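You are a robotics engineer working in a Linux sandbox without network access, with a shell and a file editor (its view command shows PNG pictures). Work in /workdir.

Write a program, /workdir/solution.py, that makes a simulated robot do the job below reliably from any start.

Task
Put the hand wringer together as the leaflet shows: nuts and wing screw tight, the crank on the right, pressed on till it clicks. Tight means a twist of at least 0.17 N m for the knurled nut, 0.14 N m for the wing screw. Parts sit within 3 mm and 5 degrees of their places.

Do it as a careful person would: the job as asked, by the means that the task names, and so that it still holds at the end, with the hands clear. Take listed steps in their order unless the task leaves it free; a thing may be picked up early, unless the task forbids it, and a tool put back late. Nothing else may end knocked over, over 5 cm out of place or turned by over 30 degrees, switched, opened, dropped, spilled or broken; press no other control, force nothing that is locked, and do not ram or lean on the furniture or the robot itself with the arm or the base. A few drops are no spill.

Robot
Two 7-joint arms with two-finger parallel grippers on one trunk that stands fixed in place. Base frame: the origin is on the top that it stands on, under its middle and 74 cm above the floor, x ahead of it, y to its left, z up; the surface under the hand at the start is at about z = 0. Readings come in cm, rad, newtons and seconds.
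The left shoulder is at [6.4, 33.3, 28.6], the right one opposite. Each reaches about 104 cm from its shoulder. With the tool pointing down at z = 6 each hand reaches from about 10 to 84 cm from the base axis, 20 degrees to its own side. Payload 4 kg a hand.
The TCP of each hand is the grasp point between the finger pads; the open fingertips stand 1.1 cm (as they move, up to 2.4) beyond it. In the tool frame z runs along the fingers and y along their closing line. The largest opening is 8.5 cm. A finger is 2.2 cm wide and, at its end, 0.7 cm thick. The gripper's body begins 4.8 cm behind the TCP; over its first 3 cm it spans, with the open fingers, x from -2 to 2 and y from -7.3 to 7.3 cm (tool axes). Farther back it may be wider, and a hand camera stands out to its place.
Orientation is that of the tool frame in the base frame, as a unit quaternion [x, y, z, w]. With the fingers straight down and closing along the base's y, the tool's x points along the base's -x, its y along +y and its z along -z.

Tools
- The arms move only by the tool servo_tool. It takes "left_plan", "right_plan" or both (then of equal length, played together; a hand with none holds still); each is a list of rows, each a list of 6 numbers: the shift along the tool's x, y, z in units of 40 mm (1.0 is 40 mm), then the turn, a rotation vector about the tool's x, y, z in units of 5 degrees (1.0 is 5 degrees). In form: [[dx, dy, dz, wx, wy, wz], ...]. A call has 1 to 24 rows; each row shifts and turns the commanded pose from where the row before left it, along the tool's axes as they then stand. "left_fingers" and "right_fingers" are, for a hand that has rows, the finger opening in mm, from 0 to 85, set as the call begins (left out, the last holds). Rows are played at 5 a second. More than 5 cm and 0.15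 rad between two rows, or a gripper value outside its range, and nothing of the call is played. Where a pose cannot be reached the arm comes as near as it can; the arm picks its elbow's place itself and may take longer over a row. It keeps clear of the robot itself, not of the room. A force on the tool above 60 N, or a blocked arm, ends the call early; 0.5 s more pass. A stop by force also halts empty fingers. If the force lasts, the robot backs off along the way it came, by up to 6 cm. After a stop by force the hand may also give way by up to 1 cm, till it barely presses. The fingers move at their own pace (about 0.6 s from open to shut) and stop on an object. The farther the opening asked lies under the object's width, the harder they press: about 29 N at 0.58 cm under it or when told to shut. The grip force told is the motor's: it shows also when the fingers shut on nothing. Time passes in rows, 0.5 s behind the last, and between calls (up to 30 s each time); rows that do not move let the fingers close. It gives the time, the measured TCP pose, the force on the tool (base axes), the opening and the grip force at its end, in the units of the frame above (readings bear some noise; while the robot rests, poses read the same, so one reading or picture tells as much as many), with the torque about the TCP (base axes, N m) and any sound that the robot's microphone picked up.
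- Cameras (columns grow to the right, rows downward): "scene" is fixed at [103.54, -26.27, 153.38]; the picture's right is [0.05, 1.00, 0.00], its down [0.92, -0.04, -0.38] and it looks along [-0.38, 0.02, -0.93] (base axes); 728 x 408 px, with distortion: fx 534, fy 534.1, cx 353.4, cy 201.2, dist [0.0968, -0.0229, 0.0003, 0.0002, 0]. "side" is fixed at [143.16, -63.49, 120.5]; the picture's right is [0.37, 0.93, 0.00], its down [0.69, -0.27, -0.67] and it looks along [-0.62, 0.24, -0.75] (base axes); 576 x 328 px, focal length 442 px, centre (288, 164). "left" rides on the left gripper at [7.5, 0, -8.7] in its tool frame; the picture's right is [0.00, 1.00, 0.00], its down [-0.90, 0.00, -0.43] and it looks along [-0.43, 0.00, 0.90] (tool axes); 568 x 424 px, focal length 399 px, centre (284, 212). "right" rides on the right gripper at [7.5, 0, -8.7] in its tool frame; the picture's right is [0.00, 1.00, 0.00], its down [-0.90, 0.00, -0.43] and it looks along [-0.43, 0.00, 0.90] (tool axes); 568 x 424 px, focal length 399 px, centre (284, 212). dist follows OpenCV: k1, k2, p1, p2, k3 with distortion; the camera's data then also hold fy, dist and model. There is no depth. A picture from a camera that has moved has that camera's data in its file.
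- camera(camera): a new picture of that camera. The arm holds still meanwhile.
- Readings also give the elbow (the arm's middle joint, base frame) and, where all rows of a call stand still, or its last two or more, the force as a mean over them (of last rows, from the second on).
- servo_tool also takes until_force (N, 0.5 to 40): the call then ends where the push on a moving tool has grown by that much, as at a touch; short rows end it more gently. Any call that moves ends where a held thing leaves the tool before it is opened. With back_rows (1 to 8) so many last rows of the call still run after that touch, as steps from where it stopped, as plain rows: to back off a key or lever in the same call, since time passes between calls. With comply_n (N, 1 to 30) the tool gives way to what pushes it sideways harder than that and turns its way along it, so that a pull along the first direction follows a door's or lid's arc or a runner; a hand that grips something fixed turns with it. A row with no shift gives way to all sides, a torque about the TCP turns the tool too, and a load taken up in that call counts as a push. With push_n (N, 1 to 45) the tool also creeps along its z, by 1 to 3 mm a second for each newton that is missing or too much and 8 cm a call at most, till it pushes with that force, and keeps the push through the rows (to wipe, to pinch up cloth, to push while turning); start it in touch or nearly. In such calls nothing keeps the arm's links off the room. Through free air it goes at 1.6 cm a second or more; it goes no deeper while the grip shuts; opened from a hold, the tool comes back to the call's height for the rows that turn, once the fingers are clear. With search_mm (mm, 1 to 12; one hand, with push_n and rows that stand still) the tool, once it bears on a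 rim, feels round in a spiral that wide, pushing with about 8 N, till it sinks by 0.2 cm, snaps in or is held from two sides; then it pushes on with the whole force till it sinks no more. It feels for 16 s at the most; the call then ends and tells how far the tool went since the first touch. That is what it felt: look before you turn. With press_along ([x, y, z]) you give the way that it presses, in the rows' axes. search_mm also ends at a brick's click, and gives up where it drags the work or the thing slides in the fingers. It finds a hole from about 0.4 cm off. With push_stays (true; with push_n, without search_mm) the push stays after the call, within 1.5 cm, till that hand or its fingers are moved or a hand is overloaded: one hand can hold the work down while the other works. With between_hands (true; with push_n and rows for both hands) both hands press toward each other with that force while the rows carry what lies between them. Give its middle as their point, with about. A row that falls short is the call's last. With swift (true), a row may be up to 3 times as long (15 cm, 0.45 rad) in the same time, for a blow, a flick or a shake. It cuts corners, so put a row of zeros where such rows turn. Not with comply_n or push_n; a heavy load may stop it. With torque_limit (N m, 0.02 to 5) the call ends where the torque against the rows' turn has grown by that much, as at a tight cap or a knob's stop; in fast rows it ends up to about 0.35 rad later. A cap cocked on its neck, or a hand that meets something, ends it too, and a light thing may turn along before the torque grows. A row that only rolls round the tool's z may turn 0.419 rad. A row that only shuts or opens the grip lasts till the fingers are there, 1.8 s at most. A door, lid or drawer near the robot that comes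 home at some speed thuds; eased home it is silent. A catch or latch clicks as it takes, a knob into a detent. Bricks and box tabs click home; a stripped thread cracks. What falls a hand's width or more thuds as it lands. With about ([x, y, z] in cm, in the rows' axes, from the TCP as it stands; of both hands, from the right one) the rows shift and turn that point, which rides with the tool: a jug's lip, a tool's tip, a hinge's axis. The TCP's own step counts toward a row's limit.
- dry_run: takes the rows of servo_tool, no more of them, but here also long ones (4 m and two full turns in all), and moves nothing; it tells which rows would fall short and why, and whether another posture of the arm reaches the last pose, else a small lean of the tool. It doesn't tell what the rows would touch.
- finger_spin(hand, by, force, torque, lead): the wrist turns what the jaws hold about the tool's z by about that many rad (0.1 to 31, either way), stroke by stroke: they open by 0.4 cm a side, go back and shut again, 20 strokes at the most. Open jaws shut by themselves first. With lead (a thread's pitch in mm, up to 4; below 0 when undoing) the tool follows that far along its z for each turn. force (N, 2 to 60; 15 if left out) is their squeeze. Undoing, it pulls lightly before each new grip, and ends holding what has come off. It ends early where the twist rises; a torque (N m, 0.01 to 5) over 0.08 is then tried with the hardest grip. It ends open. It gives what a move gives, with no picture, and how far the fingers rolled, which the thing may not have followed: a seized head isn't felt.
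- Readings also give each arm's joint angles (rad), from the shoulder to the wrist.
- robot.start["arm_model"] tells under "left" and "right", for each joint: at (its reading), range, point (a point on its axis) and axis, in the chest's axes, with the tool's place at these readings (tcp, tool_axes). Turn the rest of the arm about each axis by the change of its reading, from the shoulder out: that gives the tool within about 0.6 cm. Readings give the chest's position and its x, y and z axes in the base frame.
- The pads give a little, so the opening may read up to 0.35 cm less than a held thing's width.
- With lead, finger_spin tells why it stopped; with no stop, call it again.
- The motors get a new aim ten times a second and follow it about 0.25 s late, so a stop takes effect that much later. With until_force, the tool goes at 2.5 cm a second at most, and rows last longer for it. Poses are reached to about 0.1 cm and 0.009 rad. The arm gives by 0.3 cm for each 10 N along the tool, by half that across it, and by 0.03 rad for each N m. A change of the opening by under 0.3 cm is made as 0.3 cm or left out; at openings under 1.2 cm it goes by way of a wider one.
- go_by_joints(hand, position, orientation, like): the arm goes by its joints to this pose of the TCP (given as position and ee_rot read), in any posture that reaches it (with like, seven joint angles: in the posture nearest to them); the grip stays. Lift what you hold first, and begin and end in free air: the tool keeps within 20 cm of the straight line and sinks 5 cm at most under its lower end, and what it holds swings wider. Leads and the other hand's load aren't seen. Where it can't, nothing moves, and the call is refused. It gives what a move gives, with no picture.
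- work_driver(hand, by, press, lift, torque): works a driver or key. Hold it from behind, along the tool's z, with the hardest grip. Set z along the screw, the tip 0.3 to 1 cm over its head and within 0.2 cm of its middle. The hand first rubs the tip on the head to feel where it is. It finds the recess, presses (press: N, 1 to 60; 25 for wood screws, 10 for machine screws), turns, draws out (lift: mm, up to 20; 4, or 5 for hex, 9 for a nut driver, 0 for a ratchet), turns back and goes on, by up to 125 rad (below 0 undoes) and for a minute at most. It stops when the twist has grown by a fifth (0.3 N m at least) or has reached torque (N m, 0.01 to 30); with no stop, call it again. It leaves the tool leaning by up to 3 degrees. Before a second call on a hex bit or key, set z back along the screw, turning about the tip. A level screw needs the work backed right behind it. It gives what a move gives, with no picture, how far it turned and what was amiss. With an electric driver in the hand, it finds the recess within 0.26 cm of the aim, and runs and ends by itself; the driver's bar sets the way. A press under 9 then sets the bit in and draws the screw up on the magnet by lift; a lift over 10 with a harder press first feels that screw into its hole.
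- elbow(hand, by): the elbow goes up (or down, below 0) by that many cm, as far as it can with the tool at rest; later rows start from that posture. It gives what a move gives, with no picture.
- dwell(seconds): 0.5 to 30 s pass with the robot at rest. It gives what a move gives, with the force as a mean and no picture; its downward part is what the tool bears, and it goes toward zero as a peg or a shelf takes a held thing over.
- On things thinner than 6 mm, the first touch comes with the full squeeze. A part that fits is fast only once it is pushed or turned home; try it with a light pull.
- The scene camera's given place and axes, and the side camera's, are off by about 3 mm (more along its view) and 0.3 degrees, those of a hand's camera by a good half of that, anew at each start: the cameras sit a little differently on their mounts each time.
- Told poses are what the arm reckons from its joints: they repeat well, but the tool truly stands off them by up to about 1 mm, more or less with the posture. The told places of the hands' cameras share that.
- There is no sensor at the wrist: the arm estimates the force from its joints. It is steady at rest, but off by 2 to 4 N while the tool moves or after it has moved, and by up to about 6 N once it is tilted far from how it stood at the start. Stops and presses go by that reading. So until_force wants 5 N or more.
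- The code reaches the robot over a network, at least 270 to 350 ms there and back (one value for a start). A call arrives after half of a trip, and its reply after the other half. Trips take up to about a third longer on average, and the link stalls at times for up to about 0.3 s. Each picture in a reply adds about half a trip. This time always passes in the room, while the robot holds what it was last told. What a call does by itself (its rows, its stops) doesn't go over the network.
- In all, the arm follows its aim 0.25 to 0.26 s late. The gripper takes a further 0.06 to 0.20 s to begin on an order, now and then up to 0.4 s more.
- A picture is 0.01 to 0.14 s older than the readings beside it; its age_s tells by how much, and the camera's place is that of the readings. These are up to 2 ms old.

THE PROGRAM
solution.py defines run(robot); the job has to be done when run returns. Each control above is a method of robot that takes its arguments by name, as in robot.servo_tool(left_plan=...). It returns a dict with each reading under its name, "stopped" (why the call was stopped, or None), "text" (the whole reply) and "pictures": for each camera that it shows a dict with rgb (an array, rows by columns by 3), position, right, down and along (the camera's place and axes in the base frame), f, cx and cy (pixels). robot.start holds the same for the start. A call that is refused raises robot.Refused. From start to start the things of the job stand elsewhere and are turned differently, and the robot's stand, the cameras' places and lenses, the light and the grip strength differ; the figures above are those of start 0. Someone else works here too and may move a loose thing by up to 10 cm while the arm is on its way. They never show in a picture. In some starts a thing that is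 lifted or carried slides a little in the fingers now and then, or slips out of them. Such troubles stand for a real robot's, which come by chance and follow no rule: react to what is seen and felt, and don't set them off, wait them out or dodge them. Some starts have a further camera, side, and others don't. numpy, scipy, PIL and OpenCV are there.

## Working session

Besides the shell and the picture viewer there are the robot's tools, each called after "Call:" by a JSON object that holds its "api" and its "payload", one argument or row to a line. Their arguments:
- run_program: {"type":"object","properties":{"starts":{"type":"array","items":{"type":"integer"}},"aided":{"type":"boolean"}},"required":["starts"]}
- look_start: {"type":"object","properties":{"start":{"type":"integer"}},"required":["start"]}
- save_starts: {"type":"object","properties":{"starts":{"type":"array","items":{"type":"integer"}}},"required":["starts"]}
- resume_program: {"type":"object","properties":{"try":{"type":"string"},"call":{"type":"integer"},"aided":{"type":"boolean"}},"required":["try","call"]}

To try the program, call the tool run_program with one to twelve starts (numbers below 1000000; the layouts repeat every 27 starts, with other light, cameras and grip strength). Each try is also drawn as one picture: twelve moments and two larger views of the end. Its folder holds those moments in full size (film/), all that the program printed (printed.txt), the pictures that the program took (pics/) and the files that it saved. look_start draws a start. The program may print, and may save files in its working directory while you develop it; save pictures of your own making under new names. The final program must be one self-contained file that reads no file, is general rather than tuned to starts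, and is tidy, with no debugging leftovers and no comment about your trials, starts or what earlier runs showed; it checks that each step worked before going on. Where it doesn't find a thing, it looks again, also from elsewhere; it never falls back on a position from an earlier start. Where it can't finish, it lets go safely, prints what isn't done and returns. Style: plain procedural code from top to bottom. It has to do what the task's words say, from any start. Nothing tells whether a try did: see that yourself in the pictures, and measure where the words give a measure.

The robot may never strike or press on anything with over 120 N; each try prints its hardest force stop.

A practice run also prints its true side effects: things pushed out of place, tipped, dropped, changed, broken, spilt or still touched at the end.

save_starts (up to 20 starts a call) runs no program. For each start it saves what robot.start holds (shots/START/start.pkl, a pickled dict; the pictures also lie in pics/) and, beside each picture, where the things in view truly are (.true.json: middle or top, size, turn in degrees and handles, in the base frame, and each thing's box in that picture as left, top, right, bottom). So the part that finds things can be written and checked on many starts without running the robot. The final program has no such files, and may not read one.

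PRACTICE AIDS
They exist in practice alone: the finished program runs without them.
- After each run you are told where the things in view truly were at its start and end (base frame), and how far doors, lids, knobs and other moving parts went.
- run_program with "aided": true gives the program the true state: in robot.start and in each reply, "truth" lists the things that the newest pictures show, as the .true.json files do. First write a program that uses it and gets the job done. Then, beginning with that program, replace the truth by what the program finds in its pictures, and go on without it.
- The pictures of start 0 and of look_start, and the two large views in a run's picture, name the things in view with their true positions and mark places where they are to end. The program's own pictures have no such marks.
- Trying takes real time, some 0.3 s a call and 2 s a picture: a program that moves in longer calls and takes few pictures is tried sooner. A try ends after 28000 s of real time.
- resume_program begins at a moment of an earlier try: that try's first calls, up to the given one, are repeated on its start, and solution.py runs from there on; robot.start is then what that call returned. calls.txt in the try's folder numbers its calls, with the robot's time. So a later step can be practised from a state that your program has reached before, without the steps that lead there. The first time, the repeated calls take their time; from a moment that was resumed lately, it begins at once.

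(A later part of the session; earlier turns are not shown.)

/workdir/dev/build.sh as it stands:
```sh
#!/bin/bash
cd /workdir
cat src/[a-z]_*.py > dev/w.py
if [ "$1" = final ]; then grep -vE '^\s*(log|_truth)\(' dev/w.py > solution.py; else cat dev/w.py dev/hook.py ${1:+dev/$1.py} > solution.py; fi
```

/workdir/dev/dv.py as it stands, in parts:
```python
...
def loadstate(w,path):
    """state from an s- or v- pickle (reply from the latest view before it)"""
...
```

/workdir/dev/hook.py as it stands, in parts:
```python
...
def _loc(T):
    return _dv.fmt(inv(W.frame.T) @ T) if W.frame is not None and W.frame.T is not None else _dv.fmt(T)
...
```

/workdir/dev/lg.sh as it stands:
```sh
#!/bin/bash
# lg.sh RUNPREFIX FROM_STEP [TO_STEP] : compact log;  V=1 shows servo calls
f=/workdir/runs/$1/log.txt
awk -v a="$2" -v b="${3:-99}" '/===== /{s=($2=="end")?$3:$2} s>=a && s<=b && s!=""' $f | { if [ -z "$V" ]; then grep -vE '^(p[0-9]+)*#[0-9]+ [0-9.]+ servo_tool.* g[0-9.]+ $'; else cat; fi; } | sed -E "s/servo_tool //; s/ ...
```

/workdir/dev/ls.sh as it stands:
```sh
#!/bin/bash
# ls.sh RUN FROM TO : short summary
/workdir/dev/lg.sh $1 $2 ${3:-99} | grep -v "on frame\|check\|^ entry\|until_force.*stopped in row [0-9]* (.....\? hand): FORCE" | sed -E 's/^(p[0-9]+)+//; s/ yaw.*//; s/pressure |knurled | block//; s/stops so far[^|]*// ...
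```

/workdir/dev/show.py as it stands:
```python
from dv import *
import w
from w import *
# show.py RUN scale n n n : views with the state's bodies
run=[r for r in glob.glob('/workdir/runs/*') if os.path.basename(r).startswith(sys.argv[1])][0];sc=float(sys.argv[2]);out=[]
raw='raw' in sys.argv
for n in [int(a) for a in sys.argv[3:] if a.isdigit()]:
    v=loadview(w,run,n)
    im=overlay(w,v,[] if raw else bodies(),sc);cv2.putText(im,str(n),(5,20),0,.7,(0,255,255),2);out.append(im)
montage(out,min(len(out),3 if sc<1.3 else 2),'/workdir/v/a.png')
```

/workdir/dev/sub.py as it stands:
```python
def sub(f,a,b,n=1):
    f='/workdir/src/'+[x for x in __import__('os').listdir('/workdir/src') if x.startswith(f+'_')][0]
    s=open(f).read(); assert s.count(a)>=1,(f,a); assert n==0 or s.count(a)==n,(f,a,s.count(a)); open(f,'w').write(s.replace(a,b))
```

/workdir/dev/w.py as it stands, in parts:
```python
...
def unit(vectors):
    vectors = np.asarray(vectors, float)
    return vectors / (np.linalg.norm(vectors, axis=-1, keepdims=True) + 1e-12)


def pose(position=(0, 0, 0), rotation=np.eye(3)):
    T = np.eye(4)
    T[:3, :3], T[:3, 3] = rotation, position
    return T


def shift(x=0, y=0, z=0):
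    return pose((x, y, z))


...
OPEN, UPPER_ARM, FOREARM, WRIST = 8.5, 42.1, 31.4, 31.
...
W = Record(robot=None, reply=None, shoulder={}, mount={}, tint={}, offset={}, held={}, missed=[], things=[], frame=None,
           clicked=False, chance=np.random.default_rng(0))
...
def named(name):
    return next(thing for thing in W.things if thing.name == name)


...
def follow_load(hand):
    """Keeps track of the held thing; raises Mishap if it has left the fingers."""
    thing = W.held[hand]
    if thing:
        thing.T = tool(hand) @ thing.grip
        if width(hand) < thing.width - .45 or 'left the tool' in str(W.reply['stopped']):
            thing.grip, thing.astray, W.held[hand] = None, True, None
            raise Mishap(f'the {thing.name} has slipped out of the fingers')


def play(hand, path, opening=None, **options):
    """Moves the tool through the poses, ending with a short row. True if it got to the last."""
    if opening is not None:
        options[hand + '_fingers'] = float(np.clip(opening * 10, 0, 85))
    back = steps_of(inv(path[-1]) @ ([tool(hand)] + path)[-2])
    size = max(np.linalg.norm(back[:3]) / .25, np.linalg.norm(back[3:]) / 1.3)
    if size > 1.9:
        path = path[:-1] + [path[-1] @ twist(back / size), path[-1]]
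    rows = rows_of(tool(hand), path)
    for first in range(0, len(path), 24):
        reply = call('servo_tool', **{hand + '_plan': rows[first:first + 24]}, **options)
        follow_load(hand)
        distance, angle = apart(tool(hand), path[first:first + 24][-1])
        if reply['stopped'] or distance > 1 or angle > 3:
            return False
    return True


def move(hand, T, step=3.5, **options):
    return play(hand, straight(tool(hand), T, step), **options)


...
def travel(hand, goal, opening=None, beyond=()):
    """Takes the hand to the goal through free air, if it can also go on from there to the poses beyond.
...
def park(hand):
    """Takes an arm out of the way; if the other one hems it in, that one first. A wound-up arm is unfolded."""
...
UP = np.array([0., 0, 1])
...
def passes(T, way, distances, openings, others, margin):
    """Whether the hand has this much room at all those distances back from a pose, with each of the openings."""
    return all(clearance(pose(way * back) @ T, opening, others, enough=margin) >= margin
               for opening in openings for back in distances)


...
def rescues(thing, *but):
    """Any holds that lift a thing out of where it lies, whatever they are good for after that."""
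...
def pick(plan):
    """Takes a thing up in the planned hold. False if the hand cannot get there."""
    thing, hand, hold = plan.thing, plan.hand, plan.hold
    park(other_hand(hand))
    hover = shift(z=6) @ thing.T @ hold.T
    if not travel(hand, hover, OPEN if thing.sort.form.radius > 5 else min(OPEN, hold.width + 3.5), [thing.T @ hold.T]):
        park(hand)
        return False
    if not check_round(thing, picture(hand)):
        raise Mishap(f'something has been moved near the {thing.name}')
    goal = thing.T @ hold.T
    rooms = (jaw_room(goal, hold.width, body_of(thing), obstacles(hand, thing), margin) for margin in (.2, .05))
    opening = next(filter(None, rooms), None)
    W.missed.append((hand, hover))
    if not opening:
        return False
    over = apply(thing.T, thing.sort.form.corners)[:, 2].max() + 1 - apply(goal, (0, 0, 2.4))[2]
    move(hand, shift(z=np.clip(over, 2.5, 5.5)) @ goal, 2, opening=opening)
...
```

```bash
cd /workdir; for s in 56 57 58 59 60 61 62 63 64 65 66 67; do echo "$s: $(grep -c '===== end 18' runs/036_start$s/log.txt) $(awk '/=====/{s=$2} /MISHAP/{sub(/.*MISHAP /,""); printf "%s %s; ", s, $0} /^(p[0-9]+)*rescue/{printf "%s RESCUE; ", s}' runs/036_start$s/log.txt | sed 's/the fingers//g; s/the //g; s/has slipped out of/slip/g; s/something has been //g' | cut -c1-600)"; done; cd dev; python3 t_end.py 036
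```

```text
56: 1 2  did not close on bearing block; 2 bearing block does not come up; 11 top bar slip ; 11 RESCUE; 14  have lost what they were turning; 16 feed board slip ; 16 feed board slip ; 16 feed board slip ; 
57: 1 14  have lost what they were turning; 
58: 1 14  have lost what they were turning; 
59: 1 7 spring slip ; 14  have lost what they were turning; 
60: 1 1  did not close on bearing block; 5 pressure block slip ; 5 pressure block slip ; 5 pressure block slip ; 14  have lost what they were turning; 
61: 1 9 pressure bar slip ; 9 RESCUE; 9 RESCUE; 9 RESCUE; 9 RESCUE; 9 pressure bar slip ; 12 knurled nut slip ; 13 moved near knurled nut; 13 moved near knurled nut; 13 moved near knurled nut; 13 knurled nut slip ; 13 moved near knurled nut; 13 moved near knurled nut; 14  have lost what they were turning; 
62: 1 7 spring slip ; 7 RESCUE; 8 RESCUE; 
63: 1 1 bearing block slip ; 1  did not close on bearing block; 1 bearing block slip ; 7 spring slip ; 8 RESCUE; 14  have lost what they were turning; 
64: 0 0 drip pan slip ; 0 drip pan cannot be taken up; 0 drip pan cannot be taken up; 
65: 1 14  have lost what they were turning; 
66: 1 0 drip pan slip ; 12 knurled nut slip ; 14  have lost what they were turning; 15 feed board slip ; 16 RESCUE; 
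67: 1 6 pressure block slip ; 9  met something over pressure bar; 9 moved near pressure bar; 14  have lost what they were turning; 
incomplete /workdir/runs/036_start64
drip pan        11 0.13 [-0.09 -0.09  0.  ] 66; 0.12 [-0.   -0.11  0.04] 56; 0.12 [-0.07  0.1   0.01] 67;
bearing block   22 0.11 [0.06 0.1  0.  ] 63; 0.11 [0.07 0.08 0.02] 57; 0.11 [0.05 0.1  0.02] 58;
long roller     11 0.12 [-0.08  0.1   0.01] 57; 0.12 [-0.08  0.09 -0.01] 58; 0.12 [-0.1  -0.06 -0.02] 60;
short roller    11 0.17 [-0.09  0.08 -0.12] 60; 0.15 [ 0.06  0.07 -0.12] 59; 0.11 [0.08 0.08 0.  ] 65;
pressure block  18 0.12 [0.06 0.09 0.06] 56; 0.11 [ 0.08  0.07 -0.04] 56; 0.11 [ 0.07  0.07 -0.04] 57;
coil spring     11 0.30 [-0.01  0.3   0.01] 56; 0.21 [-0.14 -0.15 -0.04] 60; 0.16 [-0.01  0.16 -0.01] 67;
pressure bar    11 0.15 [ 0.15  0.01 -0.02] 61; 0.11 [ 0.08  0.07 -0.02] 67; 0.11 [ 0.07  0.08 -0.01] 58;
thrust pad      10 0.15 [ 0.01  0.14 -0.02] 67; 0.11 [ 0.07  0.08 -0.01] 58; 0.11 [-0.08  0.07  0.01] 57;
top bar         11 0.11 [-0.07 -0.07  0.04] 56; 0.10 [-0.07  0.08  0.02] 62; 0.10 [-0.08 -0.06  0.03] 65;
feed board      22 0.10 [0.07 0.07 0.  ] 65; 0.10 [ 0.06  0.07 -0.01] 67; 0.10 [ 0.06 -0.07 -0.03] 66;
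knurled nut     22 0.04 [-0.01 -0.    0.04] 57; 0.04 [0.01 0.   0.04] 57; 0.04 [0.01 0.   0.04] 56;
wing screw      6 0.10 [-0.07  0.07 -0.03] 66; 0.10 [-0.07  0.08 -0.01] 62; 0.10 [ 0.07  0.07 -0.02] 59;
crank handle    6 0.12 [-0.1  -0.04 -0.05] 66; 0.11 [-0.03 -0.09 -0.05] 59; 0.09 [-0.09  0.01 -0.02] 58;
```

```bash
cd /workdir; K=190 dev/ls.sh 036_start64 0 0 | grep -v elbow | head -70
```

```text
===== 0 drip pan call 39 clock 68.8 cpu 43 wall 270
plan drip pan right 0.0 [34.73 -22.16 2.32] [179.99 -0.01 -172.08]
#51 125.8 {right: 24} [-0.03 -13.09 10.12] [-179.97 0.24 179.95] F[-0.5, 0.6, 0.8] w4.72 g0.1 stopped in row 22 (right hand): the held thing left the tool; the commanded pose is now the meas
MISHAP the drip pan has slipped out of the fingers
 guesses drip pan 15 [(0.4, [5.8, -26.1, 0.8]), (0.56, [0.0, -19.1, 9.8]), (0.73, [2.3, -16.2, 3.8]), (0.3, [-0.0, -13.2, 8.8])]
 inspect drip pan 3 askew 0.81 0.98 [2.34 -15.87 2.26] [47.03 0.62 -1.45] level 0.0 False
none drip pan
 inspect drip pan 3 askew 0.81 0.99 [3.64 -15.71 2.26] [47.1 1.23 -0.06] level 0.0 False
none drip pan
 inspect drip pan 3 askew 0.87 0.99 [3.4 -16.12 2.14] [41.79 0.84 -0.49] level 0.0 False
none drip pan
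 inspect drip pan 3 askew 0.81 0.99 [4.52 -15.81 2.21] [45.93 1.24 -0.03] level 0.0 False
none drip pan
 inspect drip pan 3 askew 0.69 0.8 [5.02 -16.21 1.67] [14.99 5.69 1.78] level 0.0 False
 guesses drip pan 15 [(0.78, [6.2, -20.0, 7.3]), (0.24, [7.9, -17.1, 3.1])]
 inspect drip pan 3 askew 0.47 1.0 [5.86 -20. 7.49] [68.83 28.76 -16.83] level 0.0 False
 guesses drip pan 28 [(0.34, [-2.7, -25.6, 0.8]), (0.76, [4.5, -16.5, 2.9]), (0.35, [7.9, -17.2, 2.8])]
 inspect drip pan 3 askew 0.85 0.99 [4.46 -16.02 2.13] [43.38 -0.12 0.11] level 0.0 False
none drip pan
 inspect drip pan 3 askew 0.71 0.99 [4.81 -15.94 1.92] [45.69 0.55 0.62] level 0.0 False
MISHAP the drip pan cannot be taken up
 guesses drip pan 15 [(0.79, [6.5, -18.7, 9.8]), (0.9, [4.8, -16.5, 2.5])]
 inspect drip pan 3 askew 0.86 0.99 [4.75 -15.9 2.11] [44.88 0.84 0.2 ] level 0.0 False
none drip pan
 inspect drip pan 3 askew 0.84 0.99 [3.33 -15.77 2.13] [46.62 0.43 0.13] level 0.0 False
none drip pan
 inspect drip pan 3 askew 0.79 0.99 [4.08 -15.97 2.1 ] [44.05 0.79 0.2 ] level 0.0 False
none drip pan
 inspect drip pan 3 askew 0.82 0.83 [4.79 -15.64 1.61] [31.34 -0.08 0.03] level 0.0 False
 guesses drip pan 15 [(0.42, [-2.2, -25.2, 0.8]), (0.63, [2.5, -20.2, 5.4]), (0.3, [7.5, -16.4, 2.6])]
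 inspect drip pan 3 askew 0.58 0.99 [2.27 -18.59 6.58] [103.7 -12.73 -3.12] level 0.0 False
 inspect drip pan 3 askew 0.36 0.98 [-1.88 -23.38 2.45] [38.4 3.69 -4.65] level 0.33 [-3.02 -25.5 -0.01] [-0.01 0.02 -6.86]
 guesses drip pan 28 [(0.35, [-2.7, -25.4, 0.8]), (0.77, [4.8, -16.4, 2.5]), (0.32, [7.8, -16.4, 2.5])]
 inspect drip pan 3 askew 0.87 0.99 [4.79 -15.83 2.21] [45.8 -0.18 0.19] level 0.0 False
none drip pan
 inspect drip pan 3 askew 0.83 0.99 [4.15 -16.01 2.12] [43.3 0.25 0.28] level 0.0 False
none drip pan
 inspect drip pan 3 askew 0.79 0.99 [5.21 -15.77 2.23] [46.49 1.43 0.01] level 0.0 False
MISHAP the drip pan cannot be taken up
 guesses drip pan 15 [(0.79, [1.9, -20.1, 5.5]), (0.92, [5.2, -16.4, 2.6])]
 inspect drip pan 3 askew 0.85 1.0 [5.05 -15.8 2.16] [45.93 -0.36 0.15] level 0.0 False
none drip pan
 inspect drip pan 3 askew 0.82 0.97 [5.8 -16.05 2.07] [43.33 2.18 0.07] level 0.0 False
none drip pan
 inspect drip pan 3 askew 0.63 0.84 [5.91 -16.15 1.54] [21.26 4.71 1.37] level 0.0 False
 guesses drip pan 15 [(0.75, [4.6, -20.8, 5.4]), (0.3, [8.9, -18.5, 2.6])]
 inspect drip pan 3 askew 0.52 0.93 [2.79 -18.69 5.57] [104.02 -2.29 -0.77] level 0.0 False
 guesses drip pan 28 [(0.34, [-2.7, -25.7, 0.8]), (0.58, [5.7, -17.2, 2.4]), (0.19, [8.9, -18.5, 2.8])]
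 inspect drip pan 3 askew 0.69 1.0 [5.22 -16.11 2.12] [43.52 1.56 -0.1 ] level 0.0 False
none drip pan
 inspect drip pan 3 askew 0.37 0.62 [7.1 -15.73 0.8 ] [14.16 -0.42 -1.33] level 0.0 False
 guesses drip pan 15 [(0.5, [3.7, -20.6, 4.8]), (0.45, [8.3, -16.6, 2.6])]
 inspect drip pan 3 askew 0.36 0.04 [20.55 -15.55 10.93] [98.61 -8.22 -4.99] level 0.0 False
 inspect drip pan 3 askew 0.42 0.91 [7.33 -15.79 1.23] [26.3 1.19 -0.63] level 0.0 False
 guesses drip pan 28 [(0.38, [-2.2, -25.8, 0.8]), (0.45, [5.3, -20.4, 5.6]), (0.36, [8.6, -16.6, 2.6])]
 inspect drip pan 3 askew 0.23 0.97 [5.9 -18.74 4.84] [102.65 6.67 -10.53] level 0.0 False
 inspect drip pan 3 askew 0.4 0.97 [-1.63 -26.03 -0.27] [-1.29 1.63 0.06] level 0.35 [-2.01 -26.09 -0.01] [-0.01 0.02 0.03]
 guesses drip pan 80 [(0.33, [-2.5, -26.1, 0.8]), (0.4, [2.7, -20.9, 3.8]), (0.36, [8.7, -16.6, 2.6])]
 guesses drip pan 30 [(0.25, [11.4, -11.3, 3.3]), (0.37, [8.7, -16.6, 2.5])]
 inspect drip pan 3 askew 0.33 0.9 [7.22 -15.83 1.45] [32.32 3.76 -0.24] level 0.0 False
CRASH File "solution.py", line 1631, in fetch
 if not plan and not any(map(dislodge, things)):
 ~~~^^^^^^^^^^^^^^^^^^^^^^^
 File "solution.py", line 1618, in dislodge
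 find_again(thing, [])
 ~~~~~~~~~~^^^^^^^^^^^
 File "solution.py", line 1252, in find_again
 raise Stuck(fthe {thing.name} is nowhere to be seen)
<run_path>.Stuck: the drip pan is nowhere to be seen
```

```bash
cd /workdir; grep -E "inspect drip|push_n|TRUE drip" runs/036_start64/log.txt | sed -E "s/servo_tool //; s/'//g; s/ +/ /g; s/press_along: \[[^]]*\]//" | cut -c1-150 | head -24; ls runs/036_start64/v*.pkl | head -30 | xargs -n1 basename | tr '\n' ' '
```

```text
p65 inspect drip pan 3 askew 0.81 0.98 [ 2.34 -15.87 2.26] [47.03 0.62 -1.45] level 0.0 False
 TRUE drip pan [ 2.18 -16.43 2.69] off [-0.16 0.02 -0.1 ] tilt 48 yaw 133.0
#74 170.9 {right_plan: 9, push_n: 6, } [ 6.07 -16.48 4.83] [179.79 -15.44 -74.77] F[4.0, -1.3, 6.0] w0.0 g33.1 
p85 inspect drip pan 3 askew 0.81 0.99 [ 3.64 -15.71 2.26] [47.1 1.23 -0.06] level 0.0 False
 TRUE drip pan [ 3.52 -16.21 2.69] off [-0.13 0.07 -0.11] tilt 48 yaw 135.0
#94 212.4 {right_plan: 9, push_n: 6, } [ 0.73 -16.28 5.35] [-179.66 -15.06 -75.26] F[-0.1, 5.0, 4.3] w0.0 g32.6 
p107 inspect drip pan 3 askew 0.87 0.99 [ 3.4 -16.12 2.14] [41.79 0.84 -0.49] level 0.0 False
 TRUE drip pan [ 3.31 -16.57 2.59] off [-0.1 0.07 -0.13] tilt 43 yaw 134.0
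#116 257.2 {right_plan: 9, push_n: 6, } [ 7.23 -16.7 4.79] [179.67 -15.23 -74.92] F[4.0, 0.1, 4.6] w0.0 g30.6 
p126 inspect drip pan 3 askew 0.81 0.99 [ 4.52 -15.81 2.21] [45.93 1.24 -0.03] level 0.0 False
 TRUE drip pan [ 4.37 -16.36 2.69] off [-0.17 0.02 -0.06] tilt 46 yaw 135.0
#135 295.6 {right_plan: 9, push_n: 6, } [ 8.38 -17.14 4.55] [179.98 -14.99 -75.22] F[0.6, -0.2, 1.8] w0.0 g33.0 
p146 inspect drip pan 3 askew 0.69 0.8 [ 5.02 -16.21 1.67] [14.99 5.69 1.78] level 0.0 False
p158 inspect drip pan 3 askew 0.47 1.0 [ 5.86 -20. 7.49] [ 68.83 28.76 -16.83] level 0.0 False
p187 inspect drip pan 3 askew 0.85 0.99 [ 4.46 -16.02 2.13] [43.38 -0.12 0.11] level 0.0 False
 TRUE drip pan [ 4.37 -16.5 2.59] off [-0.09 0.06 -0.11] tilt 44 yaw 135.0
#196 412.7 {right_plan: 9, push_n: 6, } [ 8.38 -16.7 4.84] [179.47 -15.36 -75.05] F[4.8, -0.5, 4.9] w0.0 g33.1 
p207 inspect drip pan 3 askew 0.71 0.99 [ 4.81 -15.94 1.92] [45.69 0.55 0.62] level 0.0 False
 TRUE drip pan [ 4.58 -16.43 2.59] off [-0.24 0.07 0.12] tilt 46 yaw 135.0
p223 inspect drip pan 3 askew 0.86 0.99 [ 4.75 -15.9 2.11] [44.88 0.84 0.2 ] level 0.0 False
 TRUE drip pan [ 4.58 -16.43 2.59] off [-0.18 0.03 -0.07] tilt 46 yaw 135.0
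#232 480.8 {right_plan: 9, push_n: 6, } [ 1.87 -16.47 4.82] [-179.77 -15. -75.15] F[-0.4, 4.7, 5.7] w0.0 g32.2 
p245 inspect drip pan 3 askew 0.84 0.99 [ 3.33 -15.77 2.13] [46.62 0.43 0.13] level 0.0 False
 TRUE drip pan [ 3.17 -16.29 2.69] off [-0.17 0.06 0.03] tilt 48 yaw 135.0
v003.pkl v007.pkl v010.pkl v014.pkl v017.pkl v020.pkl v023.pkl v030.pkl v035.pkl v039.pkl v045.pkl v054.pkl v057.pkl v061.pkl v065.pkl v069.pkl v078.pkl v082.pkl v085.pkl v090.pkl v098.pkl v102.pkl v107.pkl v112.pkl v120.pkl v123.pkl v126.pkl v131.pkl v139.pkl v143.pkl 
```

```bash
cd /workdir; python3 dev/show.py 036_start64 1 78 82 85 139 143 146
```

```text
(no output)
```

View /workdir/v/a.png

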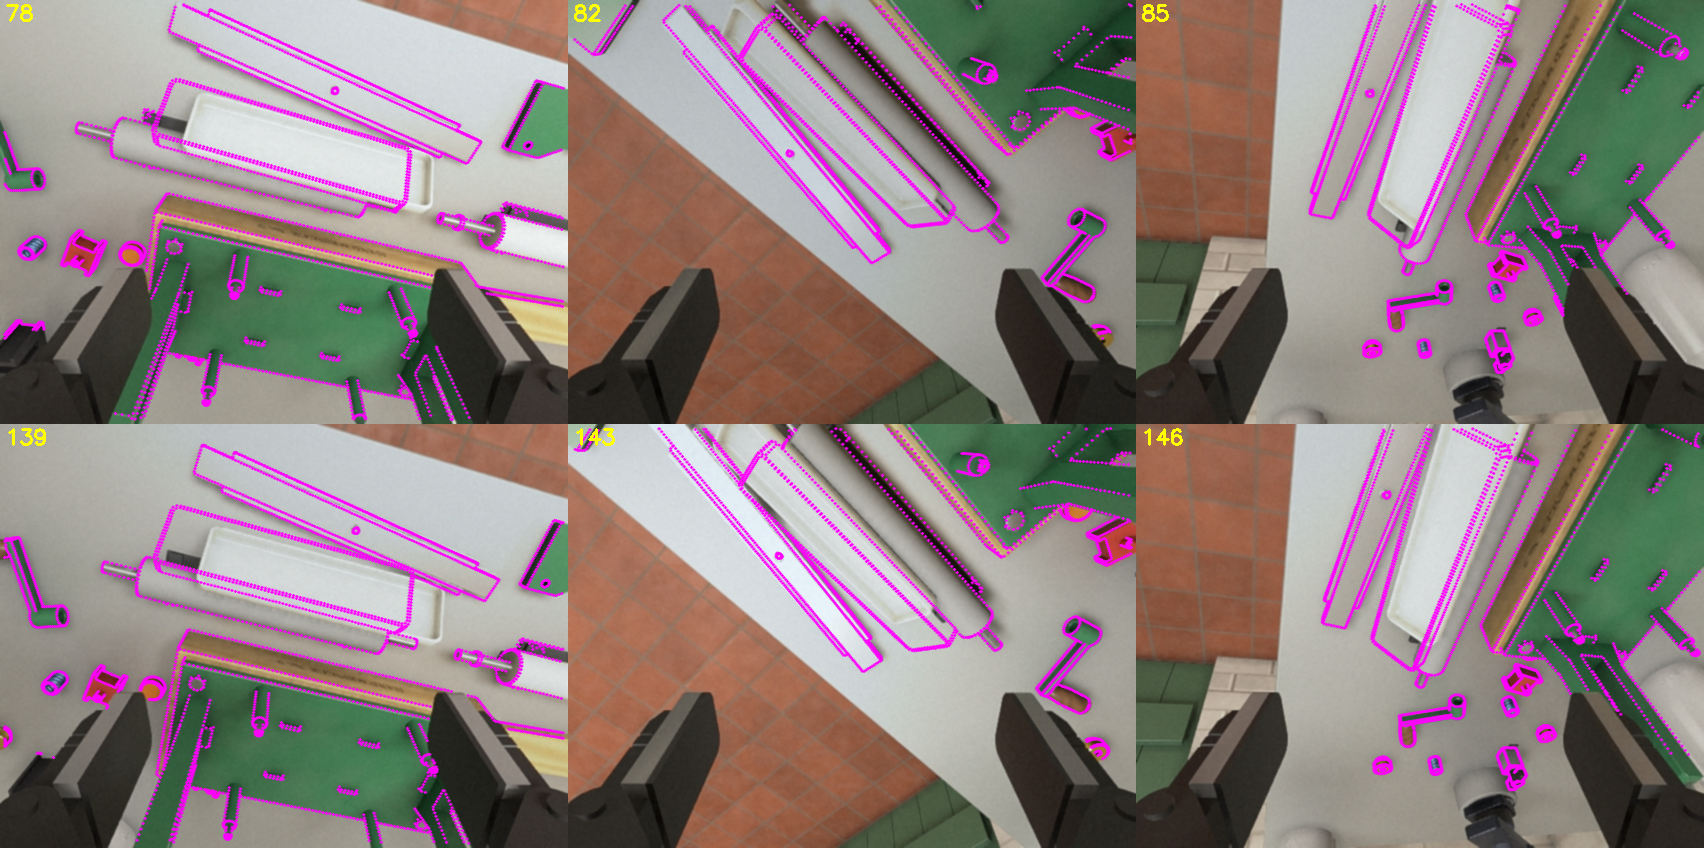

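```bash
cd /workdir; cd dev; python3 - <<'E'
from sub import sub
sub('f', "if abs(closing[2]) < .5:", "if abs(closing[2]) < .8:")
E
cd ..; dev/build.sh x_a; cd dev; cat > t_tmp.py <<'E'
from dv import *; import w; from w import *
run='/workdir/runs/036_start64'
for n in (69,90,112,131):
    loadstate(w,run+f'/v{n:03d}.pkl'); th=named('drip pan'); t=time.time()
    print(w._loc(th.T))
    for p in itertools.islice(rescues(th),4): print('  ',p.hand,p.hold.width,round(p.hold.cost,2),w._loc(th.T@p.hold.T),round(time.time()-t,1))
    print('  t',time.time()-t)
E
python3 t_tmp.py
```

```text
[  2.34 -15.87   2.26] [47.03  0.62 -1.45]
  t 30.61442732810974
[  3.64 -15.71   2.26] [47.1   1.23 -0.06]
  t 28.572328567504883
[  3.4  -16.12   2.14] [41.79  0.84 -0.49]
  t 35.4137704372406
[  4.52 -15.81   2.21] [45.93  1.24 -0.03]
  t 32.06756949424744
```

```bash
cd /workdir; cd dev; python3 - <<'E'
from sub import sub
sub('f', '''def jaw_room(T, wide, body, others, margin):''', '''def way_in(T):
    """The steepest way back from a hold that is square to the jaws' closing line."""
    return unit(UP - T[:3, 1] * T[2, 1])


def jaw_room(T, wide, body, others, margin):''')
sub('f', '''                 if passes(T, UP, (0, 1.5, 3, 5, 7), (opening, wide), others, margin)
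                 and passes(T, UP, (0, 1, 2, 4), [opening], [body], .1)), None)''', '''                 if passes(T, way_in(T), (0, 1.5, 3, 5, 7), (opening, wide), others, margin)
                 and passes(T, way_in(T), (0, 1, 2, 4), [opening], [body], .1)), None)''')
sub('g', '''    hover = shift(z=6) @ thing.T @ hold.T
    if not travel(hand, hover, OPEN if thing.sort.form.radius > 5 else min(OPEN, hold.width + 3.5), [thing.T @ hold.T]):
        park(hand)
''', '''    goal = thing.T @ hold.T
    way, this_hold = way_in(goal), (hand, shift(z=6) @ goal)
    if not travel(hand, pose(6 * way) @ goal, OPEN if thing.sort.form.radius > 5 else min(OPEN, hold.width + 3.5), [goal]):
        W.missed.append(this_hold)
        park(hand)
''')
sub('g', "    W.missed.append((hand, hover))\n", "    W.missed.append(this_hold)\n")
sub('g', "move(hand, shift(z=np.clip(over, 2.5, 5.5)) @ goal, 2, opening=opening)", "move(hand, pose(np.clip(over, 2.5, 5.5) * way) @ goal, 2, opening=opening)")
E
cd ..; dev/build.sh x_a; cd dev; python3 t_tmp.py
```

```text
[  2.34 -15.87   2.26] [47.03  0.62 -1.45]
   left 0.2 -0.26 [  2.35 -16.16   6.36] [132.97  -0.02 177.91] 0.6
   right 0.2 -0.26 [  2.35 -16.16   6.36] [132.97  -0.02 177.91] 0.7
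   right 0.2 0.04 [  2.12 -16.03   6.24] [ 131.98  -10.18 -171.  ] 0.9
   left 0.2 0.04 [  2.12 -16.03   6.24] [ 131.98  -10.18 -171.  ] 1.0
  t 0.9968748092651367
[  3.64 -15.71   2.26] [47.1   1.23 -0.06]
   left 0.2 -0.26 [  3.66 -16.01   6.37] [132.92  -0.02 178.64] 0.4
   right 0.2 -0.26 [  3.66 -16.01   6.37] [132.92  -0.02 178.64] 0.5
   right 0.2 0.04 [  3.43 -15.88   6.24] [ 131.92  -10.17 -170.26] 0.7
   left 0.2 0.04 [  3.43 -15.88   6.24] [ 131.92  -10.17 -170.26] 0.7
  t 0.733811616897583
[  3.4  -16.12   2.14] [41.79  0.84 -0.49]
   left 0.2 -0.26 [  3.42 -16.04   6.25] [138.22  -0.02 178.77] 0.5
   right 0.2 -0.26 [  3.42 -16.04   6.25] [138.22  -0.02 178.77] 0.5
   right 0.2 0.04 [  3.19 -15.91   6.12] [ 137.22  -11.15 -171.1 ] 0.8
   left 0.2 0.12 [  6.22 -16.06   6.21] [138.22  -0.02 178.77] 0.9
  t 0.8549647331237793
[  4.52 -15.81   2.21] [45.93  1.24 -0.03]
   left 0.2 -0.26 [  4.55 -16.03   6.32] [134.08  -0.02 178.72] 0.5
   right 0.2 -0.26 [  4.55 -16.03   6.32] [134.08  -0.02 178.72] 0.5
   right 0.2 0.04 [  4.32 -15.89   6.19] [ 133.09  -10.39 -170.39] 0.7
   left 0.2 0.12 [  7.35 -16.03   6.26] [134.08  -0.02 178.72] 0.8
  t 0.79506516456604
```

```bash
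cd /workdir; for s in 57 62; do C=420 dev/lg.sh 036_start$s 14 14 | grep -E "finger_spin|MISHAP" | sed -E 's/^(p[0-9]+)+//; s/hand: right, //; s/, lead: 1.2//' | tail -8; echo; done; grep -h "finger_spin" runs/026_start13/log.txt runs/030_start36/log.txt | sed -E "s/'//g; s/ +/ /g; s/hand: right, //; s/, lead: 1.2//" | grep -v "0.26" | cut -c1-260
```

```text
#558 1579.7 finger_spin {by: 29.670597283903604, torque: 0.07} [-0.01 -0.06 25.52] [-179.88 -0.81 71.05] F[-1.4, -1.2, 0.7] w6.44 g0.0 fingers rolled: 16.581 | strokes: 6
#559 1644.3 finger_spin {by: 29.670597283903604, torque: 0.07} [-0.03 -0.06 25.29] [179.91 0.29 71.17] F[-0.6, 0.3, 0.2] w6.44 g0.1 fingers rolled: 12.566 | strokes: 5
#560 1703.1 finger_spin {by: 29.670597283903604, torque: 0.07} [-0.07 -0.05 24.98] [-179.34 -0.29 -158.39] F[-1.1, 0.4, 1.4] w1.82 g38.0 fingers rolled: 7.854 | strokes: 4 | stopped: the grip shut on nothing
MISHAP the fingers have lost what they were turning
#583 1753.5 finger_spin {by: 29.670597283903604, torque: 0.07} [-0.1 -0.05 25.34] [-178.15 -0.07 -54.89] F[-1.8, 0.1, 0.3] w6.53 g0.1 fingers rolled: 0.0 | strokes: 2 | stopped: the twist at the wrist rose to the torque asked for
#584 1765.6 finger_spin {by: 0.4363323129985824, torque: 0.22} [-0.05 -0.09 25.36] [-178.78 -0.25 -58.72] F[-0.9, 0.5, 0.4] w6.6 g0.1 fingers rolled: 0.017 | strokes: 2 | stopped: the twist at the wrist rose to the torque asked for

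#684 1843.4 finger_spin {by: 29.670597283903604, torque: 0.07} [-0.07 0. 25.6 ] [-179.83 0.35 0.95] F[1.0, 1.4, 0.4] w6.59 g0.1 fingers rolled: 14.661 | strokes: 5
#685 1908.1 finger_spin {by: 29.670597283903604, torque: 0.07} [-0.03 0.02 25.54] [179.75 0.18 1.2 ] F[0.8, -0.3, 0.0] w6.59 g0.1 fingers rolled: 12.566 | strokes: 5
#686 1974.9 finger_spin {by: 29.670597283903604, torque: 0.07} [0.01 0.02 25.45] [-179.18 0.02 144.41] F[0.4, 0.0, -0.4] w6.49 g0.0 fingers rolled: 9.652 | strokes: 6 | stopped: the twist at the wrist rose to the torque asked for
#687 1987.4 finger_spin {by: 0.4363323129985824, torque: 0.22} [0.02 -0.01 25.45] [-179.34 -0.06 133.54] F[-0.4, 0.7, -0.1] w6.49 g0.1 fingers rolled: 0.017 | strokes: 2 | stopped: the twist at the wrist rose to the torque asked for

#593 1592.5 finger_spin {by: 29.670597283903604, torque: 0.08} [-0.02 -0.09 25.64] [-179.57 0.14 69.4 ] F[1.4, -0.8, -0.6] w6.46 g0.1 fingers rolled: 15.01 | strokes: 6
#594 1660.1 finger_spin {by: 29.670597283903604, torque: 0.08} [-0.03 -0.07 25.47] [179.73 -0.41 69.27] F[1.4, 1.4, -2.3] w6.46 g0.0 fingers rolled: 12.566 | strokes: 5
#595 1727.1 finger_spin {by: 29.670597283903604, torque: 0.08} [-0.05 -0.09 25.39] [-179.45 0.54 -130.15] F[0.7, 1.7, -1.6] w6.46 g0.2 fingers rolled: 9.652 | strokes: 6 | stopped: the twist at the wrist rose to the torque asked for
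#596 1739.7 finger_spin {by: 0.4363323129985824, torque: 0.22} [-0.06 -0.09 25.41] [-179.51 0.48 -142.42] F[2.8, 0.7, -0.9] w6.46 g0.0 fingers rolled: 0.017 | strokes: 2 | stopped: the twist at the wrist rose to the torque asked for
#817 2045.6 finger_spin {by: 29.670597283903604, torque: 0.08} [ 0.08 -0.01 25.55] [179.78 -0.11 70.05] F[-3.6, -3.6, 0.4] w6.43 g0.0 fingers rolled: 16.581 | strokes: 6
#818 2108.4 finger_spin {by: 29.670597283903604, torque: 0.08} [ 0.08 -0.04 25.27] [179.73 0.72 69.94] F[-3.7, -3.1, -1.8] w6.43 g0.0 fingers rolled: 12.566 | strokes: 5
#819 2169.4 finger_spin {by: 29.670597283903604, torque: 0.08} [-0.03 -0.05 24.92] [-179.51 -0.16 -160.09] F[-2.9, -3.5, 0.9] w1.79 g43.6 fingers rolled: 7.854 | strokes: 4 | stopped: the grip shut on nothing
#840 2216.7 finger_spin {by: 29.670597283903604, torque: 0.08} [ 0.06 0.01 25.25] [179.53 -0.63 -56.94] F[-5.6, 0.7, -0.5] w6.46 g0.0 fingers rolled: 0.0 | strokes: 2 | stopped: the twist at the wrist rose to the torque asked for
#841 2228.8 finger_spin {by: 0.4363323129985824, torque: 0.22} [ 0.06 0.01 25.25] [179.72 -0.62 -60.61] F[-2.9, -1.9, -0.3] w6.46 g0.0 fingers rolled: 0.017 | strokes: 2 | stopped: the twist at the wrist rose to the torque asked for
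```

```bash
cd /workdir; for s in 036_start56 034_start48 034_start51 036_start60; do echo == $s; dev/lg.sh $s 7 8 | grep -E "=====|plan|TRUE|sits|stop |in hand|error" | sed -E 's/^(p[0-9]+)+//; s/ yaw.*//' | awk '/TRUE/{t=$0; if(s){print;s=0}; next} /in hand|error/{h=$0;next} /stop /{print t; print h} /sits/{s=1} {print}' | cut -c1-120; done
```

```text
== 036_start56
===== 7 spring call 423 clock 835.6 cpu 101 wall 1014
plan spring right 0.0 [38. -3. 3.42] [180. 0. -75.]
 TRUE spring [-12.94 0.08 18.81] off [0. 0. 0.04] tilt 0
 error [-0.01 -0.06 0.02 0.16 0.01 0.3 ] 0.07
 stop 0.6 short -0.13 [-0.01 -0.02 -0.13]
 sits spring 0.83 1.0 short 0.45 [-12.95 0.12 15.55] [0.02 -0.11 -135. ]
 TRUE spring [36.13 4.08 1.12] off [0.04 0.01 0. ] tilt 0
===== 8 spring call 480 clock 943.1 cpu 107 wall 1119
plan spring left 0.0 [36.1 4.06 3.44] [179.9 -0.03 170.35]
 TRUE spring [13.08 0.08 18.91] off [0.05 -0.15 0.08] tilt 0
 error [0.03 0.01 -0.03 0.07 -0.13 -0.03] 0.03
 stop 0.0 short -0.12 [0.02 -0.01 -0.12]
 sits spring 0.81 0.77 short 0.36 [13.01 0.14 15.55] [0.17 0.09 150. ]
 TRUE spring [13.08 0.23 16.71] off [0.08 0.23 0.05] tilt 2
== 034_start48
===== 7 spring call 276 clock 586.7 cpu 97 wall 986
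plan spring right 0.0 [41. -6. 3.42] [180. 0. -60.]
 TRUE spring [-13.02 -0.03 18.59] off [0.02 -0.08 -0.06] tilt 0
 error [-0.08 -0.06 0.05 0.27 -0.1 0.17] 0.11
 stop 0.0 short 0.03 [0.01 -0.04 0.03]
 sits spring 0.86 0.88 short 0.41 [-13.06 0.07 15.49] [0.08 0.08 -164.99]
 TRUE spring [-12.95 0.04 16.59] off [0.05 0.04 -0.07] tilt 2
===== 8 spring call 328 clock 687.2 cpu 104 wall 1110
plan spring right 0.0 [41. -3. 3.42] [180. 0. -75.]
 TRUE spring [13.01 0.04 18.55] off [0.07 -0. -0.06] tilt 0
 error [-0.02 0.04 0.02 -0.1 -0.01 -0.38] 0.06
 stop 0.0 short 0.05 [0.01 -0.06 0.05]
 sits spring 0.53 0.96 short 0.52 [13.07 0.05 15.54] [-0.11 -0.02 -75. ]
 TRUE spring [-12.95 0.04 16.59] off [0.11 -0.03 -0. ] tilt 2
 sits spring 0.76 0.96 short 0.69 [12.96 0.15 15.49] [0.08 -0.15 -75.01]
 TRUE spring [-12.95 0.04 16.59] off [0.11 -0.03 -0. ] tilt 2
== 034_start51
===== 7 spring call 293 clock 670.0 cpu 135 wall 1124
plan spring right 0.0 [36.93 -3.09 3.39] [179.96 0.06 -77.02]
plan spring right 0.0 [38.62 -10.29 3.37] [179.97 0.06 -75.88]
 TRUE spring [-12.89 -0.09 18.81] off [0.08 -0.02 0.04] tilt 0
 error [-0.06 -0.01 0.01 0.12 -0.04 -0.02] 0.06
 stop 0.0 short -0.12 [0.04 0.07 -0.12]
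 sits spring 0.7 0.79 short 0.38 [-12.99 0.14 15.54] [0.01 -0.08 -135.01]
 TRUE spring [44.16 1.38 1.06] off [-0.1 0.06 0. ] tilt 0
===== 8 spring call 369 clock 811.9 cpu 145 wall 1277
plan spring right 0.0 [38. -3. 3.42] [180. 0. -75.]
 TRUE spring [13.21 0.03 18.79] off [0.16 0.13 -0.03] tilt 0
 error [-0.08 0.02 -0.06 0.18 0.09 0.35] 0.1
 stop 0.0 short -0.09 [0.03 -0. -0.09]
 sits spring 0.6 0.74 short 0.54 [12.95 0.02 15.55] [0.09 -0.01 -104.99]
 TRUE spring [13.2 0.18 16.69] off [0.2 0.18 0.03] tilt 2
 sits spring 0.78 0.99 short 0.58 [13.03 0.14 15.5 ] [0.07 -0.09 -105. ]
 TRUE spring [13.2 0.18 16.69] off [0.2 0.18 0.03] tilt 2
== 036_start60
===== 7 spring call 434 clock 886.0 cpu 124 wall 1074
plan spring right 0.0 [41. -0. 3.42] [180. 0. -15.]
 TRUE spring [-12.94 0.05 18.6 ] off [0.07 0.06 -0.12] tilt 0
 error [-0.02 -0.01 0.03 0.02 0.09 -0.03] 0.02
 stop 0.0 short 0.0 [0. -0.05 0. ]
 sits spring 0.75 0.71 short 0.45 [-13.01 0.07 15.52] [0.05 -0.06 164.99]
 TRUE spring [35.6 4.01 1.02] off [0. 0.03 -0.01] tilt 0
===== 8 spring call 490 clock 991.9 cpu 129 wall 1177
plan spring left 0.0 [35.61 3.98 3.35] [-179.97 -0.11 163.38]
 TRUE spring [13.01 0.01 18.76] off [-0.01 -0.04 0.08] tilt 0
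 error [0.01 0.05 -0.02 -0.12 -0. 0.08] 0.06
 stop 0.0 short -0.07 [-0.09 -0.01 -0.07]
 sits spring 0.8 1.0 short 0.34 [12.92 -0.07 15.55] [-0.07 0.07 149.99]
 TRUE spring [12.94 -0.06 16.56] off [-0.06 -0.06 -0.1 ] tilt 1
```

```bash
cd /workdir; for s in 036_start56 034_start51; do V=1 dev/lg.sh $s 8 8 | grep -B7 -A6 " stop 0" | sed -E 's/^(p[0-9]+)+//' | cut -c1-140; echo; done
```

```text
 TRUE spring [13.08 0.08 18.81] off [0.05 -0.15 -0.02] tilt 0 yaw 23.0
 on frame left [0.88 0.36] [0.01 0.2 0.17 0.39 0.06 0.11]
 TRUE spring [13.08 0.08 18.91] off [0.05 -0.15 0.08] tilt 0 yaw 23.0
 on frame right [0.87 0.24] [-0.05 0.1 -0.02 0.12 0.15 -0. ]
 in hand 2 0.69 0.69 [-0.03 -0.02 0. ]
 error [0.03 0.01 -0.03 0.07 -0.13 -0.03] 0.03
#508 995.7 {left: 8, until_force: 7} [13.04 0.22 19.02] [179.91 -0.31 90.14] F[-0.8, -1.5, -0.5] w1.77 g40.9 
 stop 0.0 short -0.12 [0.02 -0.01 -0.12]
#509 997.3 {left: 3, left_fingers: 25.0} [13.03 0.22 19.02] [179.91 -0.31 90.14] F[-0.8, -1.5, -0.5] w2.52 g0.0 
#510 999.4 {left: 6} [13.08 0.25 24.06] [-179.94 -0.25 90.04] F[1.2, 0.8, 0.9] w2.52 g0.1 
 on frame left [0.9 0.4] [-0.03 0.22 0.2 0.38 0.08 0.1 ]
 on frame right [0.88 0.24] [-0.06 0.1 -0.04 0.17 0.14 -0.02]
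 sits spring 0.81 0.77 short 0.36 [13.01 0.14 15.55] [0.17 0.09 150. ]
 TRUE spring [13.08 0.23 16.71] off [0.08 0.23 0.05] tilt 2 yaw 23.0

 TRUE spring [13.14 0.1 18.79] off [0.09 0.2 -0.03] tilt 0 yaw 153.0
 on frame right [0.89 0.35] [0.07 -0.12 0.09 -0.19 0.08 0.24]
 TRUE spring [13.21 0.03 18.79] off [0.16 0.13 -0.03] tilt 0 yaw 153.0
 on frame left [0.81 0.39] [0.05 -0.01 -0.09 0.06 -0.07 0.1 ]
 in hand 2 0.78 0.78 [0.03 0.02 -0. ]
 error [-0.08 0.02 -0.06 0.18 0.09 0.35] 0.1
#414 896.6 {right: 8, until_force: 7} [13.11 0.05 19.11] [179.88 -0.42 -89.49] F[-1.6, -0.8, 0.5] w1.67 g27.4 
 stop 0.0 short -0.09 [0.03 -0. -0.09]
#415 898.3 {right: 3, right_fingers: 25.0} [13.13 0.04 19. ] [179.88 -0.42 -89.49] F[-1.9, -0.2, -2.5] w2.49 g0.1 
#416 900.3 {right: 6} [13.13 0.03 24.02] [179.73 -0.48 -89.49] F[-1.8, -0.6, -1.9] w2.53 g0.0 
 on frame right [0.9 0.41] [0.08 -0.1 0.12 -0.15 0.09 0.19]
 on frame left [0.85 0.43] [0.05 -0.01 -0.09 0.05 -0.05 0.11]
 sits spring 0.6 0.74 short 0.54 [12.95 0.02 15.55] [0.09 -0.01 -104.99]
 TRUE spring [13.2 0.18 16.69] off [0.2 0.18 0.03] tilt 2 yaw 153.0
```

```bash
cd /workdir; dev/lg.sh 036_start61 9 9 | grep -E "=====|MISHAP|inspect|rescue|none|relay|plan|put down|TRUE.*yaw" | sed -E 's/^(p[0-9]+)+//' | awk '/TRUE/{if(s)print; s=0; next} /inspect/{s=1} {print}' | cut -c1-150 | head -40;  dev/lg.sh 036_start61 13 13 | grep -E "=====|MISHAP|inspect|rescue|none|relay|plan|put down|check" | sed -E 's/^(p[0-9]+)+//' | cut -c1-150 | head -50
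```

```text
===== 9 pressure bar call 368 clock 757.4 cpu 91 wall 945
plan pressure bar right 0.0 [4.85 -22.08 2.48] [179.93 -0.01 178.65]
MISHAP the pressure bar has slipped out of the fingers
 inspect pressure bar 3 askew 0.92 0.85 [1.82 -16.83 0.41] [18.13 -0.14 -2.87] level 0.77 [1.92 -16.96 -0.04] [0.08 0.01 -2.83]
 TRUE pressure bar [1.81 -17.03 1.16] off [0.01 0.04 0.04] tilt 18 yaw 132.0
none pressure bar
rescue pressure bar left 3.35 0.35
 put down [41. -3. -0.] [0. 0. -45.] 0.19
 inspect pressure bar 3 askew 0.93 0.86 [40.93 -3. -0.1 ] [-2.84 -0.15 -44.9 ] level 0.87 [40.98 -2.96 -0.03] [0.03 0.05 -44.99]
 TRUE pressure bar [40.91 -2.96 0.77] off [-0.07 0. 0.05] tilt 0 yaw 90.0
none pressure bar
rescue pressure bar right 3.35 0.99
 put down [41. -3. -0.] [0. 0. -45.] 0.31
 inspect pressure bar 3 askew 0.93 0.86 [41.04 -3.11 -0.09] [-1.59 -0.26 -44.94] level 0.89 [41.07 -3.1 -0.03] [0.04 0.05 -44.98]
 TRUE pressure bar [41.06 -3.1 0.77] off [-0.01 0. 0.05] tilt 0 yaw 90.0
none pressure bar
rescue pressure bar right 3.35 0.99
 put down [41. -3. -0.] [0. 0. -45.] 0.29
 inspect pressure bar 3 askew 0.94 0.86 [41.08 -3.09 -0.17] [2.84 0.04 -44.92] level 0.86 [41.07 -3.09 -0.02] [0.04 0.04 -44.87]
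 TRUE pressure bar [41.06 -3.1 0.77] off [-0.02 -0.02 0.04] tilt 0 yaw 90.0
none pressure bar
rescue pressure bar right 3.35 0.99
 put down [41. -3. -0.] [0. 0. -45.] 0.3
 inspect pressure bar 3 askew 0.94 0.86 [41.01 -3.15 0.08] [-7.05 -0.04 -45.1 ] level 0.91 [41.07 -3.08 -0.02] [0.03 0.05 -45.09]
 TRUE pressure bar [41.06 -3.1 0.77] off [-0.02 -0.02 0.04] tilt 0 yaw 90.0
none pressure bar
MISHAP the pressure bar has slipped out of the fingers
 inspect pressure bar 3 askew 0.91 0.86 [40.97 -3.24 -0.1 ] [-2.82 -0.11 -48.99] level 0.85 [41.01 -3.21 -0.03] [0.03 0.06 -49.07]
 TRUE pressure bar [40.98 -3.17 0.77] off [-0.02 0.04 0.05] tilt 0 yaw 86.0
plan pressure bar right 0.0 [41.01 -3.21 2.49] [-179.97 0.06 -49.07]
===== 13 1 call 696 clock 1574.9 cpu 172 wall 1710
relay knurled nut right 4.0 [7.2 -24.45 2.39] [-179.94 -44.95 -40.72]
 check knurled nut 0.87 1.0 [0.01 -0.02 0. 0. 0. 0.02]
 put down [41.57 -9.57 1.22] [-90. -0. 45.] 0.33
relay knurled nut left 4.0 [39.83 -7.83 2.49] [180. 45. 135.]
 check crank 0.79 0.07 [-0.01 -0.07 0. 0. -0. 0.07]
 check knurled nut 0.91 0.89 [-0.65 0. 0.13 -0. 0.26 0. ]
 put down [23. -3. -0.] [0. 0. 0.] 0.35
plan knurled nut left 0.0 [23. -3. 2.89] [180. 0. 105.]
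 check crank 0.94 0.73 [0.02 0.01 -0. -0.02 0. -0.31]
 check knurled nut 0.24 0.89 [-0.03 0.07 0. 0. -0. -0.06]
 inspect knurled nut 3 askew 0.88 0.89 [22.94 -2.92 0. ] [-0.05 0.39 10.68] level 0.82 [22.95 -2.91 -0.01] [-0.05 0.05 -129.97]
MISHAP something has been moved near the knurled nut
plan knurled nut left 0.0 [22.95 -2.91 2.88] [179.98 -0.06 110.03]
 check crank 0.94 0.81 [0.03 0.01 -0. -0.02 0.01 -0.39]
 check knurled nut 0.36 0.89 [-0. 0.04 0. -0. 0. 0.11]
 inspect knurled nut 3 askew 0.75 0.9 [22.97 -2.95 -0.01] [-0.42 0.35 47.6 ] level 0.71 [22.97 -2.94 -0.02] [-0.05 0.04 -132.87]
MISHAP something has been moved near the knurled nut
plan knurled nut left 0.0 [22.97 -2.94 2.87] [179.99 -0.06 107.13]
 check crank 0.93 0.76 [-0. 0.02 -0. -0.02 0.01 0.08]
 check knurled nut 0.3 0.89 [-0. -0. 0. -0. 0. 0.08]
 inspect knurled nut 3 askew 0.8 0.89 [22.96 -2.94 -0.03] [0.11 0.45 78.45] level 0.72 [22.97 -2.93 -0.03] [-0.05 0.03 -141.1 ]
MISHAP something has been moved near the knurled nut
plan knurled nut left 0.0 [22.97 -2.93 2.87] [179.98 -0.06 113.9 ]
 check crank 0.94 0.79 [-0.02 0.01 -0. -0.02 0.01 0. ]
 check knurled nut 0.52 0.89 [0.02 0.03 0. 0. -0. -0.2 ]
MISHAP the knurled nut has slipped out of the fingers
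 inspect knurled nut 3 askew 0.79 0.89 [23.35 -2.74 -0.01] [-0.07 1.24 76.35] level 0.73 [23.36 -2.71 -0.02] [-0.05 0.04 -133.77]
plan knurled nut left 0.0 [23.36 -2.71 2.87] [-179.99 -0.06 91.23]
 check crank 0.87 0.48 [-0.04 0.01 -0. -0.01 -0. -0.01]
 check knurled nut 0.2 0.89 [0. -0.01 0. -0. 0. 0.1 ]
 inspect knurled nut 3 askew 0.77 0.89 [23.36 -2.75 -0.03] [-1.23 1.04 35.33] level 0.75 [23.37 -2.71 -0.03] [-0.05 0.04 -135.3 ]
MISHAP something has been moved near the knurled nut
plan knurled nut left 0.0 [23.37 -2.71 2.86] [179.99 -0.06 104.7 ]
 check crank 0.9 0.83 [-0.05 0.02 -0. -0.02 0.01 0.05]
 check knurled nut 0.23 0.89 [0.03 -0.02 0. -0. 0. 0.3 ]
 inspect knurled nut 3 askew 0.79 0.9 [23.35 -2.73 0. ] [0.08 0.68 66.65] level 0.71 [23.35 -2.72 -0.01] [-0.05 0.04 -132.62]
MISHAP something has been moved near the knurled nut
plan knurled nut left 0.0 [23.35 -2.72 2.88] [179.97 -0.06 122.38]
 check crank 0.95 0.85 [0. -0.03 -0. -0.01 0. -0.03]
 check knurled nut 0.88 0.89 [-0.01 -0. 0. 0. -0. 0.04]
```

```bash
cd /workdir; grep -B1 "check knurled nut 0.2" runs/036_start61/log.txt | grep -oE "^p[0-9]+" | tr '\n' ' '; n=$(grep -B1 "check knurled nut 0.2" runs/036_start61/log.txt | grep -oE "^p[0-9]+" | tr -d p | head -2); python3 dev/show.py 036_start61 1 raw $n
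```

```text
p749 p849 p871 
```

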